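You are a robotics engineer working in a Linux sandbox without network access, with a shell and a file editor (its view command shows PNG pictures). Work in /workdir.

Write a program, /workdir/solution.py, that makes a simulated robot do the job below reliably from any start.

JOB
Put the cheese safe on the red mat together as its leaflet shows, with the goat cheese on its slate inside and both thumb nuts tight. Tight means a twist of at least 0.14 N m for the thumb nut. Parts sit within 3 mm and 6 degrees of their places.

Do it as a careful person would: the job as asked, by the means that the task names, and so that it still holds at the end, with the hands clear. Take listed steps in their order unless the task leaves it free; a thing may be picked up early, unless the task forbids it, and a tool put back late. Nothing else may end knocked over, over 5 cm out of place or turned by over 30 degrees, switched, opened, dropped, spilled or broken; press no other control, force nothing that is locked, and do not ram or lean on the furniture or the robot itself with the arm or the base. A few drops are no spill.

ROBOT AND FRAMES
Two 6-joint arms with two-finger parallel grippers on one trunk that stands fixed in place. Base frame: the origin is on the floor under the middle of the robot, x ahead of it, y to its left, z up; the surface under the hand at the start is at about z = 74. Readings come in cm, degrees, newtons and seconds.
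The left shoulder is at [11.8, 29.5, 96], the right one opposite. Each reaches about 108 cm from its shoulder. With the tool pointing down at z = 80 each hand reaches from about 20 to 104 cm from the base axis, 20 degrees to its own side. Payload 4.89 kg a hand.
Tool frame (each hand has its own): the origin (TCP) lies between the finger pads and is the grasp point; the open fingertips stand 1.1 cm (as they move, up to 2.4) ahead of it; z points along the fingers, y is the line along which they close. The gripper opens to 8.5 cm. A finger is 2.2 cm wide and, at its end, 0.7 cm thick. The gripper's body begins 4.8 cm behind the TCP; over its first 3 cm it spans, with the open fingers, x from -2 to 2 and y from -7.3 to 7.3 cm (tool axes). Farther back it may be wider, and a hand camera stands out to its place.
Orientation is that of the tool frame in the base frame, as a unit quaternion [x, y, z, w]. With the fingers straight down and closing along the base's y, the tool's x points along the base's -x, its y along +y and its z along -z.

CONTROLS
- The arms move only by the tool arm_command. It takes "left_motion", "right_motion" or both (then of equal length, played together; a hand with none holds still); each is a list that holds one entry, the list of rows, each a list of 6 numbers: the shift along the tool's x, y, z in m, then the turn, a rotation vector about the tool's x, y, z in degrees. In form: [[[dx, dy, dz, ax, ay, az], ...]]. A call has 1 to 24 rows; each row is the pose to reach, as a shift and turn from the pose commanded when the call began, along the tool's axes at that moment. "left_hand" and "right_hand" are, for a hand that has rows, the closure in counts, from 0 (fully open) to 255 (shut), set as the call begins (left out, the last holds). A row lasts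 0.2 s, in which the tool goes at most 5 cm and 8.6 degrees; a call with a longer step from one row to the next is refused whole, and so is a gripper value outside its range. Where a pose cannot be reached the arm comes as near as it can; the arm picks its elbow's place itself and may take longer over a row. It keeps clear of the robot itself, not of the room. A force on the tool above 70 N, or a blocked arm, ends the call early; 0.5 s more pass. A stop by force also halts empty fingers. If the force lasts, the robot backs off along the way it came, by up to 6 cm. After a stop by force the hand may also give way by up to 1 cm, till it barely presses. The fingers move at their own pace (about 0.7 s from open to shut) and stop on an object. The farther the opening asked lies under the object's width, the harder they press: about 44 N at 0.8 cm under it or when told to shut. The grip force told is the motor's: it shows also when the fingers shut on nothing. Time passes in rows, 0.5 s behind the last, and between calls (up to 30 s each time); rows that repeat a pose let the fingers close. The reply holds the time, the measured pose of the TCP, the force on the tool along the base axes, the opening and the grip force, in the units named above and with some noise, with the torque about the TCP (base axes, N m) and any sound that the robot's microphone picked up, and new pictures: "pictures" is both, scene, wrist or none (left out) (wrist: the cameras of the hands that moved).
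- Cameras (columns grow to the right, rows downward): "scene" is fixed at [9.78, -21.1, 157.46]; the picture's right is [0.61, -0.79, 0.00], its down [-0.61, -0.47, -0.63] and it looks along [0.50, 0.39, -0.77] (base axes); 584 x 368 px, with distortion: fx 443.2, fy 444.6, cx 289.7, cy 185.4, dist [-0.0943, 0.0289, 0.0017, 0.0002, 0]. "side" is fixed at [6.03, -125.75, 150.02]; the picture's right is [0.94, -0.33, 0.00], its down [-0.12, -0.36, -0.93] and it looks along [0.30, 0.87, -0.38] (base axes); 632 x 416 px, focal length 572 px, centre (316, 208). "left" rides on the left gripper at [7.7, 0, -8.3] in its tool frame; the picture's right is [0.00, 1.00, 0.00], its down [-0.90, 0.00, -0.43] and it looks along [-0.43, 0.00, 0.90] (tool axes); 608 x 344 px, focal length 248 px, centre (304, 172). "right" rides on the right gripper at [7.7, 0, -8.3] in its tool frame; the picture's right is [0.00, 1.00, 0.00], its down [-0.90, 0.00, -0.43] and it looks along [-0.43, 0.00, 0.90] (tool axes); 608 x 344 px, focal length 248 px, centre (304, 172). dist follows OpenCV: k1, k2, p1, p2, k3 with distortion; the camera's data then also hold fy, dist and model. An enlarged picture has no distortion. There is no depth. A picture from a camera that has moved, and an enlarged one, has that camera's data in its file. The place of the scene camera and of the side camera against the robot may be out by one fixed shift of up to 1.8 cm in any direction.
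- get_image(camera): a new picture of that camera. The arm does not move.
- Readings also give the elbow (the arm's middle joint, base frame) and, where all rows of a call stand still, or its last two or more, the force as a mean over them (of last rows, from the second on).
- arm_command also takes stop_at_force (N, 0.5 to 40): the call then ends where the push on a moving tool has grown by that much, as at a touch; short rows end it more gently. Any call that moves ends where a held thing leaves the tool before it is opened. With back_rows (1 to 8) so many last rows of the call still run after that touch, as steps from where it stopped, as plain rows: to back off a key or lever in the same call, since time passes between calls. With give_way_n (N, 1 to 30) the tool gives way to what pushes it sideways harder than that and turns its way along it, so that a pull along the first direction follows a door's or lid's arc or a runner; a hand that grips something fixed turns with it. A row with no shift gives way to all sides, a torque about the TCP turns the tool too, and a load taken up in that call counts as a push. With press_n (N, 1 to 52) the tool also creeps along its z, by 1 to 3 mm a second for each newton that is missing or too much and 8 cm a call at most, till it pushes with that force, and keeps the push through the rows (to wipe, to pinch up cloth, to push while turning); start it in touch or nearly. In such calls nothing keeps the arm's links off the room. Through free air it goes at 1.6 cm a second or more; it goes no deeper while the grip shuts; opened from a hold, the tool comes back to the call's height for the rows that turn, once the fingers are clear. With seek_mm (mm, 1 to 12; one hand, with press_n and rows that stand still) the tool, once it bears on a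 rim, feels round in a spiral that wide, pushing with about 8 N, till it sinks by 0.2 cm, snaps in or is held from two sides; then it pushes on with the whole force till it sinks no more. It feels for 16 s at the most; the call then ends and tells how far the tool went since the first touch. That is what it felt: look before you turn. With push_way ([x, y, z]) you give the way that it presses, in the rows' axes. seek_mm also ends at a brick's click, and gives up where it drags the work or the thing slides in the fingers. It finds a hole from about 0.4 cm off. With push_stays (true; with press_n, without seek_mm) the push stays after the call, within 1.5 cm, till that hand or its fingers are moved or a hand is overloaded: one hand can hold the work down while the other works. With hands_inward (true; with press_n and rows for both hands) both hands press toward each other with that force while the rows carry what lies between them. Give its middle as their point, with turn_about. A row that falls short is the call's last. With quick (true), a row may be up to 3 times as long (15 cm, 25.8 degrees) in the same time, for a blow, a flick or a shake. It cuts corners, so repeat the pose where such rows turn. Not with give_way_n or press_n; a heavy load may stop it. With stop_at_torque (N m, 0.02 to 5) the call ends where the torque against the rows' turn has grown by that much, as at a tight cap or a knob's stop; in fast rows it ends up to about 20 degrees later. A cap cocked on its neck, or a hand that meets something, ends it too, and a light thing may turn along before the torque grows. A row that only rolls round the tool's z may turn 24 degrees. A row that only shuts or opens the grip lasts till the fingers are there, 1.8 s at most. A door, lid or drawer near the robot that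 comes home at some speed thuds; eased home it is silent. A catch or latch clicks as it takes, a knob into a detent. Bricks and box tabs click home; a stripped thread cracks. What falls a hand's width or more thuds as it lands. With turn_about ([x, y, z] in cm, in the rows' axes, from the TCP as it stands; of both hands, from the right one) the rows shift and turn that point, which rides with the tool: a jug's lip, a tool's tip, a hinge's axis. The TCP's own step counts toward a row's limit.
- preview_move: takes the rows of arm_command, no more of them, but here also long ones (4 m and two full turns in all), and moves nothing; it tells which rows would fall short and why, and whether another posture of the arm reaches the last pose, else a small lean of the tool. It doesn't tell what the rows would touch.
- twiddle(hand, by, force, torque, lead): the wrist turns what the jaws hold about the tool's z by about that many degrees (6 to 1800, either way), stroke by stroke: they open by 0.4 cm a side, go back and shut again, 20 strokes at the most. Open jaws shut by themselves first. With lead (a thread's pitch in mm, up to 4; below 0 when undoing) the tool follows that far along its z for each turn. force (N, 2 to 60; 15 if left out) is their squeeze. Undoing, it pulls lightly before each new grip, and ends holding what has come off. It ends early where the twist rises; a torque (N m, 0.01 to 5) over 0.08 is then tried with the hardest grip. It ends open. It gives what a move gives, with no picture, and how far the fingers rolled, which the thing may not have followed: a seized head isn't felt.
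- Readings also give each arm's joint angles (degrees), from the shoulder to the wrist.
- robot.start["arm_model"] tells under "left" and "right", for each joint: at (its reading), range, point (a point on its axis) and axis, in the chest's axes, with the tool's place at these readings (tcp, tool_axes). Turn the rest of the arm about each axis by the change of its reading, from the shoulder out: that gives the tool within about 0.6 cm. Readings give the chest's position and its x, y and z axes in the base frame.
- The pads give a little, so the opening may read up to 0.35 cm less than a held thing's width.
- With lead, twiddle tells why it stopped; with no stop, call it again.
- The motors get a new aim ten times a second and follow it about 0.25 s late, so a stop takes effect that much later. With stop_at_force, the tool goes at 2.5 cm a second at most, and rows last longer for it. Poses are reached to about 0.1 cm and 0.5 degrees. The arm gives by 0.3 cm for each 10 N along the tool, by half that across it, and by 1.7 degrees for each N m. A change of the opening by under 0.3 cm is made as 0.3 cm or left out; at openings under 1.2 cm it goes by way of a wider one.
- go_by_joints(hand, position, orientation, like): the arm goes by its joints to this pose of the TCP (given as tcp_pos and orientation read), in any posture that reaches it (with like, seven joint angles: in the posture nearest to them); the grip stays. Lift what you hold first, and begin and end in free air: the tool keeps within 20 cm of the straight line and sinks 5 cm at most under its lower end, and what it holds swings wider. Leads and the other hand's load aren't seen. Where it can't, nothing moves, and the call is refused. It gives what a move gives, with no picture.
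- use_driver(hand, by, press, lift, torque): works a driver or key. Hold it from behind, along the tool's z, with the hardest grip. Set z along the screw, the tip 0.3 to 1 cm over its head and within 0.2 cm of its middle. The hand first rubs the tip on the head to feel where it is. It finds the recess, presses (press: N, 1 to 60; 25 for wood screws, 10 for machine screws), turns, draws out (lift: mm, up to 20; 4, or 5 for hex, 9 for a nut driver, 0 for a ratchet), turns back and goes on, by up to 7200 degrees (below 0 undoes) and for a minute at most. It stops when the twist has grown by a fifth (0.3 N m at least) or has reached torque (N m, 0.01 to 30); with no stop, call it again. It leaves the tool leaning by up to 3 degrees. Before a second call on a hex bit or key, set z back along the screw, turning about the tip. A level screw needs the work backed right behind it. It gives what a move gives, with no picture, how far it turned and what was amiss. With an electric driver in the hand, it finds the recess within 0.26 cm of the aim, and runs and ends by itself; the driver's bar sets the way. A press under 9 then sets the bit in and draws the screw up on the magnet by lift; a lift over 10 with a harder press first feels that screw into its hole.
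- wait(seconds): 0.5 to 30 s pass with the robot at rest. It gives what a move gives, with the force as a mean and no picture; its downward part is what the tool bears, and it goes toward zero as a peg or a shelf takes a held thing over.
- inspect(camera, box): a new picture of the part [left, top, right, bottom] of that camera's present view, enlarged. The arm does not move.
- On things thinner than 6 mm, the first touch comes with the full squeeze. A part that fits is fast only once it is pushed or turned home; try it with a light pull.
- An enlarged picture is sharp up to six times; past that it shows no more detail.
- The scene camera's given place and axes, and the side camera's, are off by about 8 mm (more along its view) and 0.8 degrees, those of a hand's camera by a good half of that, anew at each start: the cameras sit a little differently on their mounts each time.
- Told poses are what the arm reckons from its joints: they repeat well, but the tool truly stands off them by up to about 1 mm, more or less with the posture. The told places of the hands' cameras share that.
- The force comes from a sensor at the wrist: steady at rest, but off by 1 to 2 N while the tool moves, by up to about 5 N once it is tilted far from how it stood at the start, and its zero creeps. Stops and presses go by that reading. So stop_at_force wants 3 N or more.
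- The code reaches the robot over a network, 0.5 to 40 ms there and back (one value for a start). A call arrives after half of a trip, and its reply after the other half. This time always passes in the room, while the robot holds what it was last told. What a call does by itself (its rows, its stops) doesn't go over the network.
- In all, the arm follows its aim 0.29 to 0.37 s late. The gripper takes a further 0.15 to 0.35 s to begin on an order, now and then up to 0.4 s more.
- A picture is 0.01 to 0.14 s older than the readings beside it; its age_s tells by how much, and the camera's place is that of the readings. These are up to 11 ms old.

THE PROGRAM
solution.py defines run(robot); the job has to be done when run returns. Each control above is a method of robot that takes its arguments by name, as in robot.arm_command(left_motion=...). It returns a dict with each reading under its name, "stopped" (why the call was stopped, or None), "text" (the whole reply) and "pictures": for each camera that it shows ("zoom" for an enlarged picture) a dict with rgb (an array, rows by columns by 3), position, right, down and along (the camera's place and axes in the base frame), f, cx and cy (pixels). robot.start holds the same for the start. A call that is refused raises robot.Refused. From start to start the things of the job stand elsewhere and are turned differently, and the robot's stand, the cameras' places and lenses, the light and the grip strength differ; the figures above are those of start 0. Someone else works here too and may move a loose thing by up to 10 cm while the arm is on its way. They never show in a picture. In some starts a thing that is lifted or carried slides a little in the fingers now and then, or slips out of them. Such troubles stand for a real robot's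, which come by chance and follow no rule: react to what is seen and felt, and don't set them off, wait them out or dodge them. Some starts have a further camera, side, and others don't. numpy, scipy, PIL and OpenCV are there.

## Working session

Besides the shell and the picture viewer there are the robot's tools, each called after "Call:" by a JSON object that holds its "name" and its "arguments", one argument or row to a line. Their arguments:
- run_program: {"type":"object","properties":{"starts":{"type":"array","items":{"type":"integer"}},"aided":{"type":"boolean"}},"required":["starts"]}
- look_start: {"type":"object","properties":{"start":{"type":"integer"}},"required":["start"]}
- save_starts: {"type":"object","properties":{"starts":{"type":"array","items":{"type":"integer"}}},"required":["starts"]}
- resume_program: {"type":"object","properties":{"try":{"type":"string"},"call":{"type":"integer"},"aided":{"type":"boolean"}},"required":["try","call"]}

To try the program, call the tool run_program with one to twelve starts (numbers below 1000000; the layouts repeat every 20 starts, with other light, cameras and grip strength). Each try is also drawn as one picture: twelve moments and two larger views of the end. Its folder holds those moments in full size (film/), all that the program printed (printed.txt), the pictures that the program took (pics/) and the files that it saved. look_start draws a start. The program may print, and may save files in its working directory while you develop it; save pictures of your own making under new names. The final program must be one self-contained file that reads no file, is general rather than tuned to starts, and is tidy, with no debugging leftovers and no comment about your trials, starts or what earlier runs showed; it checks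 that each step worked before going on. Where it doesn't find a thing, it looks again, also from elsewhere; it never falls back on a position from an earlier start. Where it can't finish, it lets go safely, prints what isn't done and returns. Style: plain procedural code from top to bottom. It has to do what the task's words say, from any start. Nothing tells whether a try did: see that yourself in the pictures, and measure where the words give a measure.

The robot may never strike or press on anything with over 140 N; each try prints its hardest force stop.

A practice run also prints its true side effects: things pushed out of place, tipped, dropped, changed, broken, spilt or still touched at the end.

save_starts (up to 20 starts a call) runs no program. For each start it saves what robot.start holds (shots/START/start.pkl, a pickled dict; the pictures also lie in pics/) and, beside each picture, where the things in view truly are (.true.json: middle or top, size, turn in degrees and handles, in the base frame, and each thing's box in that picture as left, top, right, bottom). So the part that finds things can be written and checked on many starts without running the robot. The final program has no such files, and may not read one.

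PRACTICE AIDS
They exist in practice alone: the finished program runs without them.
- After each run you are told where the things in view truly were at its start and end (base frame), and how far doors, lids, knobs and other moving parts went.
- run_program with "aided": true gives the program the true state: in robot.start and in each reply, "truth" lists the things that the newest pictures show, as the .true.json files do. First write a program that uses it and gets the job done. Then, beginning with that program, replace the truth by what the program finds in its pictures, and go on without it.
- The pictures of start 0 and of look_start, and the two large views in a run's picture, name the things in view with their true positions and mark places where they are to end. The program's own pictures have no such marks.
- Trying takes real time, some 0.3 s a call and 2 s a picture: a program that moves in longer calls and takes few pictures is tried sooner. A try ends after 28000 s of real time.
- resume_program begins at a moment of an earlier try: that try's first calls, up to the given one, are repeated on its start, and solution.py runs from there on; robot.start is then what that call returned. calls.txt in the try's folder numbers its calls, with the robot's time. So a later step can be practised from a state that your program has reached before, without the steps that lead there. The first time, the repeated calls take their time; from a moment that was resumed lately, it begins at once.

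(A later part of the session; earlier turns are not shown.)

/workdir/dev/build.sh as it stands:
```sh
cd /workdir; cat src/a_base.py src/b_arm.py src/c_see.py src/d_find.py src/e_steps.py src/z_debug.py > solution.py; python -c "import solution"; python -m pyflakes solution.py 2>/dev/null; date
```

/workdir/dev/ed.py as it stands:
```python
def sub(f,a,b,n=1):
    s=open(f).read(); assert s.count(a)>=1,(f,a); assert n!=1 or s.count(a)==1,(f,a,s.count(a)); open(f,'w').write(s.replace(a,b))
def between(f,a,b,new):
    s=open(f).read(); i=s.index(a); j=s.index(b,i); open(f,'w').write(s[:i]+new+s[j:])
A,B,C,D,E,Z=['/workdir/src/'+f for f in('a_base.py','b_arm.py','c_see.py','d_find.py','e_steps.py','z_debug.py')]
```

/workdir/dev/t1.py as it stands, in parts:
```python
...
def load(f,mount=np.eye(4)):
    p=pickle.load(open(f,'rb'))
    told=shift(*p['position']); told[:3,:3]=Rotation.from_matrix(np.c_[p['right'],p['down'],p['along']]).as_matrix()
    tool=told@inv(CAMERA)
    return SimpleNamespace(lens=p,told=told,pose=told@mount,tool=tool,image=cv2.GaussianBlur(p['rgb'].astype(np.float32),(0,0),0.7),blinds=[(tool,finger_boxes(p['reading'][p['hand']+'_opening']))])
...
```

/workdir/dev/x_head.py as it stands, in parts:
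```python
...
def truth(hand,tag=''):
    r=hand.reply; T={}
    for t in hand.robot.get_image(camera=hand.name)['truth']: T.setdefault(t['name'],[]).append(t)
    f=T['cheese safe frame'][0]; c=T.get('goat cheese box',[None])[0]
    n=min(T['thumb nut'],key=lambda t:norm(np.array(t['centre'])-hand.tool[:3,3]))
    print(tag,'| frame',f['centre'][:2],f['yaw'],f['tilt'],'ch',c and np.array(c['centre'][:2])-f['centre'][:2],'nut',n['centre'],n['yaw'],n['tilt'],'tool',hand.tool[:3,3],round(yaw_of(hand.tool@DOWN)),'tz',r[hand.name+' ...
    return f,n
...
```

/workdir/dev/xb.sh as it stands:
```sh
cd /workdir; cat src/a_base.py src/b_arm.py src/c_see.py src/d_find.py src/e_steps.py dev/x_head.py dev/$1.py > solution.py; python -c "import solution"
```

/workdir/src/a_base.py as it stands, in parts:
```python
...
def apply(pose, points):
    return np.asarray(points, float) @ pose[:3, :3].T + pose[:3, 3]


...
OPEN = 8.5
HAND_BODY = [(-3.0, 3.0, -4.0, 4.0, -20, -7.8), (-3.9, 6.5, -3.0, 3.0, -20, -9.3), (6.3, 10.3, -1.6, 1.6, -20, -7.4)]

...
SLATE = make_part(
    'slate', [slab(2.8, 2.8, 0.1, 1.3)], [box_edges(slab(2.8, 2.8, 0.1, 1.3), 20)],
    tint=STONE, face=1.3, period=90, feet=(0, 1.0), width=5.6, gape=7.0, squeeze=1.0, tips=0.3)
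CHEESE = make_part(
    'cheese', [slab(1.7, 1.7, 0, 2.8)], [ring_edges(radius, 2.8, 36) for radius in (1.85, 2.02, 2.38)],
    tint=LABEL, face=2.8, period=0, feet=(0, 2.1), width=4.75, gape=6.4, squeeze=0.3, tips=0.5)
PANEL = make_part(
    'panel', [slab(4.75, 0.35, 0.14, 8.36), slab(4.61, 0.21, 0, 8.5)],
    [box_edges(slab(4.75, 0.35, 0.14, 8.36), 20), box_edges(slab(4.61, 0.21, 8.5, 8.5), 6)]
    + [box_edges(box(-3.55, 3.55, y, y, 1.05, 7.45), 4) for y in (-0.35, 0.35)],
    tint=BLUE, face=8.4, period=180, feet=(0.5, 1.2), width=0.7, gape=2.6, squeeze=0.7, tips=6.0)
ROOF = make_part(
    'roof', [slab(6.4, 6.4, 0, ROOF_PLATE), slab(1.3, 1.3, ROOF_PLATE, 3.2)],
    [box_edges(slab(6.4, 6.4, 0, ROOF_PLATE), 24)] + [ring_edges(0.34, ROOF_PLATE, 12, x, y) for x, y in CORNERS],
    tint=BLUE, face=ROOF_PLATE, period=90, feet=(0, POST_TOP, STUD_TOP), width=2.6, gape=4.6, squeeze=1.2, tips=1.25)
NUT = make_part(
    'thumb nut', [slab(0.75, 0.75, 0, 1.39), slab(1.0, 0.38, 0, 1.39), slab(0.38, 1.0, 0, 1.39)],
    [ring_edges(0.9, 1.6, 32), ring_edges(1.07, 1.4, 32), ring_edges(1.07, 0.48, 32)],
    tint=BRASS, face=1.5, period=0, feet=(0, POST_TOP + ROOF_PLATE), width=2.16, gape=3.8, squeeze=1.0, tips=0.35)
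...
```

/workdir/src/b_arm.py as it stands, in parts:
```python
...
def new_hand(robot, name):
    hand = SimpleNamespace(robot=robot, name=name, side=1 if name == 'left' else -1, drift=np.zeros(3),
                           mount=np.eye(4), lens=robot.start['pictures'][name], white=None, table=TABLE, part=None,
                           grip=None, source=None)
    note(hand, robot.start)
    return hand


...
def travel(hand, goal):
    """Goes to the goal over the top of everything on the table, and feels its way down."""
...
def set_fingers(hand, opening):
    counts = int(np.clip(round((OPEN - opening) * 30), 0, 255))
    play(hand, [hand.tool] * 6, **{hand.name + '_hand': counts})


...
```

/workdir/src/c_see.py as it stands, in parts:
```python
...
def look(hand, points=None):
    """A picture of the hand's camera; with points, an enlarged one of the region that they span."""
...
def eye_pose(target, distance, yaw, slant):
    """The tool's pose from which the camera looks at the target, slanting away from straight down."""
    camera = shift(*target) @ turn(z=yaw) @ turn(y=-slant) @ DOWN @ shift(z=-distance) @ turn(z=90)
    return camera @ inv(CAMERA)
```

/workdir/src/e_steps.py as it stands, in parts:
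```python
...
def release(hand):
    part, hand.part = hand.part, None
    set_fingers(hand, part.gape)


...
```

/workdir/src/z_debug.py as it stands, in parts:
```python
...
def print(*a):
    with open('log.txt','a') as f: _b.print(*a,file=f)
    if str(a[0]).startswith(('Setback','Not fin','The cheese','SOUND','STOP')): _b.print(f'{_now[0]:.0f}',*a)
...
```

Call:
{"name": "resume_program", "arguments": {
  "try": "036_start55",
  "call": 389
}}

```text
start 55: the program ran to its end; ended at 896 s after 5 calls; force stops 0; side effects: cs nut0 is still touched; picture: runs/037_start55/film.png
truly, at the start (base frame, cm): cheese safe frame middle [56.5, 4.8, 79.7], turned -98.0 degrees; cheese slate middle [70.9, 16.0, 74.6], turned 29.0 degrees; goat cheese box middle [69.0, 4.8, 75.4], turned 104.0 degrees; gauze panel middle [44.9, 21.7, 78.7], turned -79.0 degrees; gauze panel middle [49.0, 22.5, 78.7], turned -79.0 degrees; gauze panel middle [53.1, 23.3, 78.7], turned -79.0 degrees; gauze panel middle [57.3, 24.1, 78.7], turned -79.0 degrees; cheese safe roof middle [39.0, -12.8, 75.6], turned -103.0 degrees; thumb nut middle [71.4, -6.8, 74.8], turned 177.0 degrees; thumb nut middle [60.1, -7.4, 74.8], turned 144.0 degrees; grinder spring middle [54.0, -28.5, 75.0], turned -90.0 degrees; grinder body middle [64.0, -33.5, 78.3], turned -90.0 degrees; small valve middle [57.0, 40.0, 77.7], turned -40.0 degrees; transformer cover middle [68.0, 38.5, 76.3], turned -90.0 degrees; small valve middle [51.0, 40.0, 77.7], turned -125.0 degrees; control knob middle [57.5, 33.7, 74.9], turned -130.0 degrees
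truly, at the end (base frame, cm): cheese safe frame middle [55.5, 3.8, 79.7], turned -90.0 degrees; cheese slate middle [55.5, 3.8, 75.4], turned 90.0 degrees; goat cheese box middle [55.5, 3.8, 77.5], turned 94.0 degrees; gauze panel middle [55.5, 9.0, 79.4], turned 0.0 degrees; gauze panel middle [60.8, 3.7, 79.4], turned -90.0 degrees; gauze panel middle [50.2, 3.8, 79.4], turned -90.0 degrees; gauze panel middle [55.5, -1.4, 79.4], turned 0.0 degrees; cheese safe roof middle [55.5, 3.8, 85.4], turned -90.0 degrees; thumb nut middle [60.9, -1.6, 85.5], turned 146.0 degrees; thumb nut middle [60.1, -7.4, 74.8], turned 144.0 degrees; grinder spring middle [54.0, -28.5, 75.0], turned -90.0 degrees; grinder body middle [64.0, -33.5, 78.3], turned -90.0 degrees; grinding cone middle [52.0, -35.0, 74.9], turned -90.0 degrees; leaflet middle [87.8, 7.3, 87.3], turned -92.0 degrees; panel holder middle [51.1, 22.9, 74.8], turned -79.0 degrees; small valve middle [51.0, 40.0, 77.7], turned -125.0 degrees
right [60.14 -7.44 77.85  0.25 -0.25 80.18] [0.4, 0.8, 1.0] [-0.07, 0.05, 0.04] stopped in row 5 (right hand): the force on the tool changed by as much as was asked; the commanded pose now lies on the row's line, as far along as the tool got
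```

```bash
cd /workdir; ls shots | head -3; ls shots/$(ls shots | head -1)/* | head; d=$(ls -d runs/* | tail -1); echo $d; python - <<E
import cv2,numpy as np,glob
ims=[cv2.resize(cv2.imread(f),(608,400)) for f in sorted(glob.glob('$d/*_z.png'))]
cv2.imwrite('/tmp/m.png',np.hstack(ims))
E
```

```text
0
1
10
shots/0/start.pkl

shots/0/pics:
000_left.json
000_left.png
000_left.true.json
000_right.json
000_right.png
000_right.true.json
000_scene.json
runs/037_start55
```

View /tmp/m.png

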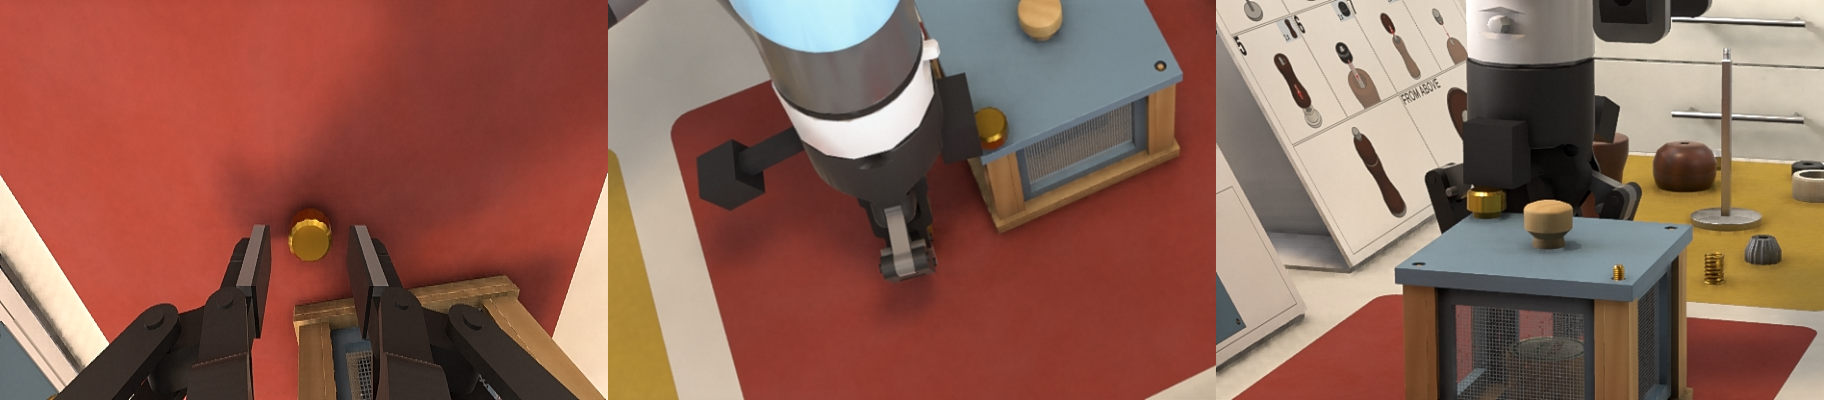

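```bash
cd /workdir; python - <<'E'
exec(open('dev/ed.py').read())
sub(A,"HAND_BODY = [(-3.0, 3.0, -4.0, 4.0, -20, -7.8), (-3.9, 6.5, -3.0, 3.0, -20, -9.3), (6.3, 10.3, -1.6, 1.6, -20, -7.4)]",
"HAND_BODY = [(-3.0, 3.0, -4.0, 4.0, -20, -7.8), (-3.9, 6.5, -3.0, 3.0, -20, -9.3), (-6.4, -3.0, -2.0, 2.0, -20, -8.3),\n             (6.3, 10.3, -1.6, 1.6, -20, -7.4)]")
E
python - <<'E'
import json
for t in json.load(open('/workdir/shots/0/pics/000_scene.true.json')):
    if any(k in t['name'] for k in('panel','nut','goat','slate')): print({k:v for k,v in t.items() if k not in('box',)})
E
cat > dev/x10.py <<'E'
def shot(robot,other,tag,pt):
    ims=[look(other,[pt+d for d in((2,2,2),(-2,-2,-1.5),(2,-2,0),(-2,2,0))]).lens['rgb']]
    p=robot.start0; q=(pt-p['position']); u=p['f']*np.array([q@p['right'],q@p['down']])/(q@p['along'])+(p['cx'],p['cy'])
    z=robot.inspect(camera='scene',box=[int(u[0]-40),int(u[1]-25),int(u[0]+40),int(u[1]+25)])['pictures']['zoom']['rgb']
    cv2.imwrite(tag+'_z.png',np.hstack([ims[0],cv2.resize(z,(608,344))])[:,:,::-1])
def run(robot):
    robot.start={**robot.get_image(camera='left'),**robot.wait(seconds=.5)}
    robot.start['pictures']={n:robot.get_image(camera=n)['pictures'][n] for n in('left','right')}
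    robot.start0=robot.get_image(camera='scene')['pictures']['scene']
    hand,other=new_hand(robot,'left'),new_hand(robot,'right'); truth(hand,'held')
    pt=apply(hand.tool,(0,0,2.9))
    travel(other,eye_pose(pt,25,75,62))
    shot(robot,other,'a',pt)
    set_fingers(hand,3.8); truth(hand,'open'); shot(robot,other,'b',pt)
E
sh dev/xb.sh x10
```

```text
Traceback (most recent call last):
  File "<stdin>", line 3, in <module>
  File "<stdin>", line 3, in <genexpr>
TypeError: string indices must be integers, not 'str'
```

Call:
{"name": "resume_program", "arguments": {
  "try": "036_start40",
  "call": 413,
  "aided": true
}}

```text
start 40: the program ran to its end; ended at 992 s after 14 calls; force stops 0; side effects: none; picture: runs/038_start40/film.png
truly, at the start (base frame, cm): cheese safe frame middle [59.1, 4.6, 79.7], turned -97.0 degrees; cheese slate middle [72.5, 7.5, 74.6], turned 19.0 degrees; goat cheese box middle [67.3, 25.4, 75.4], turned 100.0 degrees; gauze panel middle [42.4, 21.6, 78.7], turned -90.0 degrees; gauze panel middle [46.6, 21.6, 78.7], turned -90.0 degrees; gauze panel middle [50.8, 21.6, 78.7], turned -90.0 degrees; gauze panel middle [55.0, 21.6, 78.7], turned -90.0 degrees; cheese safe roof middle [39.5, -4.3, 75.6], turned -142.0 degrees; thumb nut middle [42.5, 10.0, 74.8], turned 132.0 degrees; thumb nut middle [71.2, -3.4, 74.8], turned 21.0 degrees; small valve middle [57.0, 40.0, 77.7], turned -40.0 degrees; small valve middle [51.0, 40.0, 77.7], turned -125.0 degrees; short valve holder middle [54.0, 40.0, 74.8], turned -90.0 degrees; control knob middle [57.5, 33.7, 74.9], turned -130.0 degrees; control knob middle [51.0, 33.7, 74.9], turned -30.0 degrees; transformer cover middle [68.0, 38.5, 76.3],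 turned -90.0 degrees
truly, at the end (base frame, cm): cheese safe frame middle [59.1, 4.6, 79.7], turned -98.0 degrees; cheese slate middle [59.1, 4.5, 75.4], turned 173.0 degrees; goat cheese box middle [59.1, 4.6, 77.5], turned 132.0 degrees; gauze panel middle [58.4, -0.6, 79.4], turned -8.0 degrees; gauze panel middle [53.9, 5.2, 79.4], turned -98.0 degrees; gauze panel middle [64.3, 3.8, 79.4], turned -98.0 degrees; gauze panel middle [59.8, 9.8, 79.4], turned -7.0 degrees; cheese safe roof middle [59.2, 4.6, 85.4], turned -98.0 degrees; thumb nut middle [54.5, 10.6, 86.1], turned 156.0 degrees; thumb nut middle [63.7, -1.5, 85.5], turned -141.0 degrees; panel holder middle [48.7, 21.6, 74.8], turned -90.0 degrees; control knob middle [57.5, 33.7, 74.9], turned -130.0 degrees; control knob middle [51.0, 33.7, 74.9], turned -30.0 degrees; small valve middle [57.0, 40.0, 77.7], turned -40.0 degrees; small valve middle [51.0, 40.0, 77.7], turned -125.0 degrees; short valve holder middle [54.0, 40.0, 74.8], turned -90.0 degrees
held | frame [59.1, 4.6] -98.0 0 ch [0. 0.] nut [54.6, 10.6, 86.4] 154.0 0 tool [54.57 10.61 88.42] -8 tz 0.01 2.2
open | frame [59.1, 4.6] -98.0 0 ch [0. 0.] nut [54.5, 10.6, 86.1] 156.0 0 tool [54.56 10.6  88.42] -8 tz -0.01 3.8
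```

```bash
cd /workdir; python - <<'E'
import json,cv2,numpy as np
T=json.load(open('/workdir/shots/0/pics/000_scene.true.json')); print(list(T)); T=[v for v in T.values() if isinstance(v,list) and v and isinstance(v[0],dict)][0]
for t in T:
    if any(k in t['name'] for k in('panel','nut','goat','slate')): print({k:v for k,v in t.items() if k not in('box',)})
cv2.imwrite('/tmp/m.png',np.vstack([cv2.imread(f'runs/038_start40/{k}_z.png') for k in 'ab']))
E
```

```text
['time_s', 'things']
{'name': 'cheese slate', 'centre': [72.5, 7.5, 74.6], 'size': [5.6, 5.6, 1.3], 'yaw': 19.0, 'tilt': 0, 'foot_top_z': [74.0, 75.3]}
{'name': 'goat cheese box', 'centre': [67.3, 25.4, 75.4], 'size': [4.8, 4.8, 2.8], 'yaw': 100.0, 'tilt': 0, 'foot_top_z': [74.0, 76.8]}
{'name': 'gauze panel', 'centre': [42.4, 21.6, 78.7], 'size': [9.5, 0.7, 8.5], 'yaw': -90.0, 'tilt': 0, 'foot_top_z': [74.5, 83.0]}
{'name': 'gauze panel', 'centre': [46.6, 21.6, 78.7], 'size': [9.5, 0.7, 8.5], 'yaw': -90.0, 'tilt': 0, 'foot_top_z': [74.5, 83.0]}
{'name': 'gauze panel', 'centre': [50.8, 21.6, 78.7], 'size': [9.5, 0.7, 8.5], 'yaw': -90.0, 'tilt': 0, 'foot_top_z': [74.5, 83.0]}
{'name': 'gauze panel', 'centre': [55.0, 21.6, 78.7], 'size': [9.5, 0.7, 8.5], 'yaw': -90.0, 'tilt': 0, 'foot_top_z': [74.5, 83.0]}
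{'name': 'thumb nut', 'centre': [42.5, 10.0, 74.8], 'size': [2.2, 2.2, 1.6], 'yaw': 132.0, 'tilt': 0, 'foot_top_z': [74.0, 75.6]}
{'name': 'thumb nut', 'centre': [71.2, -3.4, 74.8], 'size': [2.2, 2.2, 1.6], 'yaw': 21.0, 'tilt': 0, 'foot_top_z': [74.0, 75.6]}
```

View /tmp/m.png

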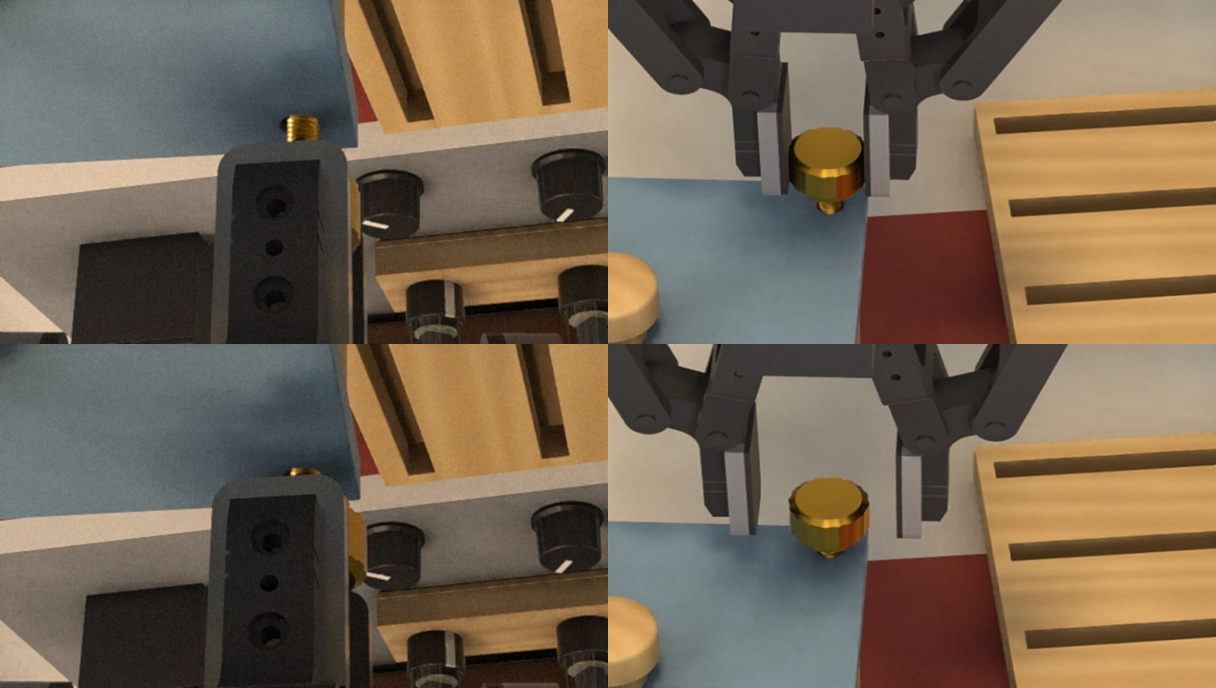

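```bash
cd /workdir; python - <<'E'
exec(open('dev/ed.py').read())
sub(E,'''    part, hand.part = hand.part, None
    set_fingers(hand, part.gape)
''','''    """Lets go in two stages, so that the fingers still guide the part as it settles."""
    part, hand.part = hand.part, None
    set_fingers(hand, part.width + 0.35)
    set_fingers(hand, part.gape)
''')
open(Z,'a').write('''_install=install
def dump_job(job,tag):
    P=[SLATE,CHEESE,PANEL,ROOF,NUT]; ix=lambda p:[q is p for q in P].index(True)
    d=dict(frame=job.frame,loose=[(ix(p),q) for p,q in job.loose],clutter=job.clutter,n=len(job.done),surveys=job.surveys,
           hands=[{k:(dict(v,rgb=v['rgb'].shape) if k=='lens' else v) for k,v in vars(h).items() if k in('drift','mount','lens','white','table')} for h in job.hands])
    _pk.dump(d,open(f'job_{tag}.pkl','wb'))
def install(job,*a):
    dump_job(job,f'{len(job.done)}_{_now[0]:.1f}'); return _install(job,*a)
''')
E
sh dev/build.sh
```

```text
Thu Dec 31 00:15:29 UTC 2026
```

Call:
{"name": "run_program", "arguments": {
  "starts": [56,57,58,59]
}}

```text
start 56: the program ran to its end; ended at 1094 s after 580 calls; force stops 0; side effects: none; picture: runs/039_start56/film.png
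truly, at the start (base frame, cm): cheese safe frame middle [83.7, 1.4, 79.7], turned -2.0 degrees; cheese slate middle [79.1, -19.7, 74.6], turned 36.0 degrees; goat cheese box middle [83.5, -30.0, 75.4], turned -137.0 degrees; gauze panel middle [55.0, 10.3, 78.7], turned -85.0 degrees; gauze panel middle [59.2, 10.7, 78.7], turned -85.0 degrees; gauze panel middle [63.4, 11.1, 78.7], turned -85.0 degrees; gauze panel middle [67.5, 11.5, 78.7], turned -85.0 degrees; cheese safe roof middle [61.9, -17.5, 75.6], turned 48.0 degrees; thumb nut middle [74.4, 13.4, 74.8], turned -3.0 degrees; thumb nut middle [71.4, -2.3, 74.8], turned -89.0 degrees; small valve middle [66.0, 35.0, 77.7], turned -125.0 degrees; grinder spring middle [69.0, -33.5, 75.0], turned -90.0 degrees; grinder body middle [79.0, -38.5, 78.3], turned -90.0 degrees; grinding cone middle [67.0, -40.0, 74.9], turned -90.0 degrees; control knob middle [66.0, 28.7, 74.9], turned -30.0 degrees; small valve middle [72.0, 35.0, 77.7], turned -40.0 degrees
truly, at the end (base frame, cm): cheese safe frame middle [83.7, 1.3, 79.7], turned -3.0 degrees; cheese slate middle [83.7, 1.4, 75.4], turned 87.0 degrees; goat cheese box middle [83.8, 1.3, 77.5], turned -59.0 degrees; gauze panel middle [48.1, 28.8, 74.3], turned 96.0 degrees; gauze panel middle [84.0, 6.6, 79.4], turned -3.0 degrees; gauze panel middle [83.4, -3.9, 79.4], turned 178.0 degrees; gauze panel middle [88.9, 1.1, 79.4], turned -93.0 degrees; cheese safe roof middle [61.9, -17.5, 75.6], turned 48.0 degrees; thumb nut middle [74.4, 13.4, 74.8], turned -3.0 degrees; thumb nut middle [71.4, -2.3, 74.8], turned -89.0 degrees; small valve middle [66.0, 35.0, 77.7], turned -125.0 degrees; grinding cone middle [67.0, -40.0, 74.9], turned -90.0 degrees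; grinding ring middle [67.0, -60.0, 74.9], turned -90.0 degrees
440 SOUND 439.9 thud
440 STOP 439.9 stopped in row 4 (left hand): the held thing left the tool; the commanded pose is now the measured one [54.98, 10.49, 97.54]
440 Setback: the panel slipped out of the fingers
443 SOUND 443.2 thud
574 Setback: the panel is not where it seemed to be
647 Setback: the panel is not where it seemed to be
721 Setback: the panel is not where it seemed to be
792 Setback: the panel is not where it seemed to be
868 Setback: the panel is not where it seemed to be
945 Setback: the panel is not where it seemed to be
1018 Setback: the panel is not where it seemed to be
1089 Setback: the panel is not where it seemed to be
1094 Not finished: eight tries at one step failed. Still to be fitted: panel, roof, thumb nut, thumb nut

start 57: the program ran to its end; ended at 1343 s after 546 calls; force stops 0; side effects: none; picture: runs/039_start57/film.png
truly, at the start (base frame, cm): cheese safe frame middle [64.4, 5.7, 79.7], turned -80.0 degrees; cheese slate middle [60.4, -20.4, 74.6], turned 86.0 degrees; goat cheese box middle [75.6, -6.4, 75.4], turned 17.0 degrees; gauze panel middle [50.2, 21.0, 78.7], turned -88.0 degrees; gauze panel middle [54.4, 21.1, 78.7], turned -88.0 degrees; gauze panel middle [58.6, 21.3, 78.7], turned -88.0 degrees; gauze panel middle [62.8, 21.4, 78.7], turned -88.0 degrees; cheese safe roof middle [45.2, -0.8, 75.6], turned 29.0 degrees; thumb nut middle [76.4, 5.0, 74.8], turned -16.0 degrees; thumb nut middle [70.1, 17.1, 74.8], turned 36.0 degrees; grinder body middle [69.0, -33.5, 78.3], turned -90.0 degrees; grinder spring middle [59.0, -28.5, 75.0], turned -90.0 degrees; small valve middle [62.0, 40.0, 77.7], turned -40.0 degrees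; small valve middle [56.0, 40.0, 77.7], turned -125.0 degrees; grinding cone middle [57.0, -35.0, 74.9], turned -90.0 degrees; control knob middle [56.0, 33.7, 74.9], turned -30.0 degrees
truly, at the end (base frame, cm): cheese safe frame middle [64.1, 5.8, 79.7], turned -84.0 degrees; cheese slate middle [64.1, 5.8, 75.4], turned 97.0 degrees; goat cheese box middle [64.1, 5.7, 77.5], turned 24.0 degrees; gauze panel middle [58.9, 5.2, 79.4], turned -84.0 degrees; gauze panel middle [64.6, 0.6, 79.4], turned 6.0 degrees; gauze panel middle [63.5, 10.9, 79.4], turned 6.0 degrees; gauze panel middle [69.3, 6.3, 79.4], turned -84.0 degrees; cheese safe roof middle [64.0, 5.7, 85.4], turned 96.0 degrees; thumb nut middle [70.0, 1.0, 85.5], turned 115.0 degrees; thumb nut middle [58.1, 10.5, 85.5], turned 87.0 degrees; small valve middle [56.0, 40.0, 77.7], turned -125.0 degrees; grinding ring middle [57.0, -55.0, 74.9], turned -90.0 degrees; small valve middle [62.0, 40.0, 77.7], turned -40.0 degrees; grinder spindle middle [62.0, -45.0, 80.7], turned -90.0 degrees; short valve holder middle [59.0, 40.0, 74.8], turned -90.0 degrees; grinding cone middle [57.0, -35.0, 74.9], turned -90.0 degrees
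835 STOP 835.0 the grip shut on nothing [70.4, 1.28, 88.7]
837 STOP 837.2 the jaws are shut, and hold nothing [70.41, 1.28, 88.7]
839 STOP 839.4 the jaws are shut, and hold nothing [70.41, 1.28, 88.7]
842 STOP 841.5 the jaws are shut, and hold nothing [70.41, 1.28, 88.7]
851 Setback: a thumb nut is not tight
1005 Setback: the thumb nut is not where it seemed to be
1338 The cheese safe is together and both thumb nuts are tight.

start 58: the program ran to its end; ended at 1214 s after 481 calls; force stops 0; side effects: none; picture: runs/039_start58/film.png
truly, at the start (base frame, cm): cheese safe frame middle [66.8, 4.3, 79.7], turned -92.0 degrees; cheese slate middle [78.6, 2.1, 74.6], turned 162.0 degrees; goat cheese box middle [60.6, -23.2, 75.4], turned -180.0 degrees; gauze panel middle [59.1, 18.6, 78.7], turned -90.0 degrees; gauze panel middle [63.3, 18.6, 78.7], turned -90.0 degrees; gauze panel middle [67.5, 18.6, 78.7], turned -90.0 degrees; gauze panel middle [71.7, 18.6, 78.7], turned -90.0 degrees; cheese safe roof middle [59.0, -11.8, 75.6], turned -90.0 degrees; thumb nut middle [70.0, -19.0, 74.8], turned 46.0 degrees; thumb nut middle [49.4, -13.9, 74.8], turned 154.0 degrees; small valve middle [56.0, 40.0, 77.7], turned -125.0 degrees; small valve middle [62.0, 40.0, 77.7], turned -40.0 degrees; control knob middle [56.0, 33.7, 74.9], turned -30.0 degrees; control knob middle [62.5, 33.7, 74.9], turned -130.0 degrees; panel holder middle [65.4, 18.6, 74.8], turned -90.0 degrees; short valve holder middle [59.0, 40.0, 74.8], turned -90.0 degrees
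truly, at the end (base frame, cm): cheese safe frame middle [67.1, 4.3, 79.7], turned -95.0 degrees; cheese slate middle [67.2, 4.3, 75.4], turned 175.0 degrees; goat cheese box middle [67.2, 4.3, 77.5], turned 95.0 degrees; gauze panel middle [67.6, 9.5, 79.4], turned -5.0 degrees; gauze panel middle [61.9, 4.8, 79.4], turned -95.0 degrees; gauze panel middle [66.6, -0.9, 79.4], turned -5.0 degrees; gauze panel middle [72.3, 3.8, 79.4], turned -95.0 degrees; cheese safe roof middle [67.2, 4.3, 85.4], turned -95.0 degrees; thumb nut middle [72.0, -1.6, 85.5], turned 9.0 degrees; thumb nut middle [62.2, 10.1, 85.5], turned 175.0 degrees; small valve middle [56.0, 40.0, 77.7], turned -125.0 degrees; grinding ring middle [57.0, -55.0, 74.9], turned -90.0 degrees; small valve middle [62.0, 40.0, 77.7], turned -40.0 degrees; grinder spindle middle [62.0, -45.0, 80.7], turned -90.0 degrees; short valve holder middle [59.0, 40.0, 74.8], turned -90.0 degrees; grinding cone middle [57.0, -35.0, 74.9], turned -90.0 degrees
324 STOP 324.5 stopped in row 11 (left hand): the held thing left the tool; the commanded pose is now the measured one [72.18, 4.07, 87.55]
324 Setback: the panel slipped out of the fingers
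1209 The cheese safe is together and both thumb nuts are tight.

start 59: the program ran to its end; ended at 1224 s after 477 calls; force stops 0; side effects: none; picture: runs/039_start59/film.png
truly, at the start (base frame, cm): cheese safe frame middle [71.0, 8.2, 79.7], turned -112.0 degrees; cheese slate middle [77.7, -12.6, 74.6], turned -176.0 degrees; goat cheese box middle [55.7, 8.3, 75.4], turned -171.0 degrees; gauze panel middle [68.3, 25.7, 78.7], turned -88.0 degrees; gauze panel middle [72.5, 25.9, 78.7], turned -88.0 degrees; gauze panel middle [76.7, 26.1, 78.7], turned -88.0 degrees; gauze panel middle [80.9, 26.2, 78.7], turned -88.0 degrees; cheese safe roof middle [57.0, -11.1, 75.6], turned 96.0 degrees; thumb nut middle [52.5, 23.3, 74.8], turned -75.0 degrees; thumb nut middle [63.0, 24.4, 74.8], turned -157.0 degrees; small valve middle [61.0, 45.0, 77.7], turned -125.0 degrees; small valve middle [67.0, 45.0, 77.7], turned -40.0 degrees; grinder spring middle [64.0, -23.5, 75.0], turned -90.0 degrees; short valve holder middle [64.0, 45.0, 74.8], turned -90.0 degrees; control knob middle [61.0, 38.7, 74.9], turned -30.0 degrees; control knob middle [67.5, 38.7, 74.9], turned -130.0 degrees
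truly, at the end (base frame, cm): cheese safe frame middle [70.9, 8.2, 79.7], turned -114.0 degrees; cheese slate middle [71.0, 8.2, 75.4], turned -114.0 degrees; goat cheese box middle [71.0, 8.2, 77.5], turned -135.0 degrees; gauze panel middle [75.8, 6.1, 79.4], turned 66.0 degrees; gauze panel middle [73.0, 13.0, 79.4], turned -24.0 degrees; gauze panel middle [68.9, 3.4, 79.4], turned -24.0 degrees; gauze panel middle [66.2, 10.3, 79.4], turned 66.0 degrees; cheese safe roof middle [70.9, 8.1, 85.4], turned 66.0 degrees; thumb nut middle [68.1, 15.3, 85.5], turned -80.0 degrees; thumb nut middle [73.7, 1.1, 85.5], turned -158.0 degrees; small valve middle [61.0, 45.0, 77.7], turned -125.0 degrees; grinding ring middle [62.0, -50.0, 74.9], turned -90.0 degrees; control knob middle [61.0, 38.7, 74.9], turned -30.0 degrees; small valve middle [67.0, 45.0, 77.7], turned -40.0 degrees; short valve holder middle [64.0, 45.0, 74.8], turned -90.0 degrees; grinder spindle middle [67.0, -40.0, 80.7], turned -90.0 degrees
1219 The cheese safe is together and both thumb nuts are tight.
```

```bash
cd /workdir; ls; ls src dev runs | head -100; wc -l src/*
```

```text
dev
pics
runs
shots
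solution.py
src
start0
dev:
build.sh
c1.py
c2.py
c3.py
c4.py
chk.py
drift.py
ed.py
f1.py
f2.py
f3.py
fit0.py
he0.pkl
lib0.py
mont.py
mounts.pkl
n1.py
n2.py
n3.py
n4.py
n5.py
n6.py
nuts.pkl
off.py
rp.py
s1.py
s2.py
t1.py
tw.py
w1.py
x0.py
x1.py
x10.py
x2.py
x3.py
x4.py
x5.py
x6.py
x7.py
x8.py
x9.py
x_head.py
xb.sh

runs:
002_start0
003_start0
004_start0
005_start0
006_start0
007_start0
008_start0
008_start1
009_start0
010_start0
011_start0
012_start0
013_start0
014_start1
014_start2
014_start3
014_start4
014_start5
014_start6
015_start100
015_start101
015_start102
015_start103
015_start104
015_start105
015_start106
015_start107
015_start108
015_start109
015_start110
015_start111
016_start112
016_start113
016_start114
016_start115
016_start116
016_start117
016_start118
016_start119
017_start20
017_start21
017_start22
017_start23
017_start24
017_start25
018_start26
018_start27
018_start28
018_start29
018_start30
018_start31
018_start32
018_start33
018_start34
  180 src/a_base.py
  121 src/b_arm.py
  168 src/c_see.py
   94 src/d_find.py
   20 src/d_truth.py
  454 src/e_steps.py
   49 src/z_debug.py
 1086 total
```

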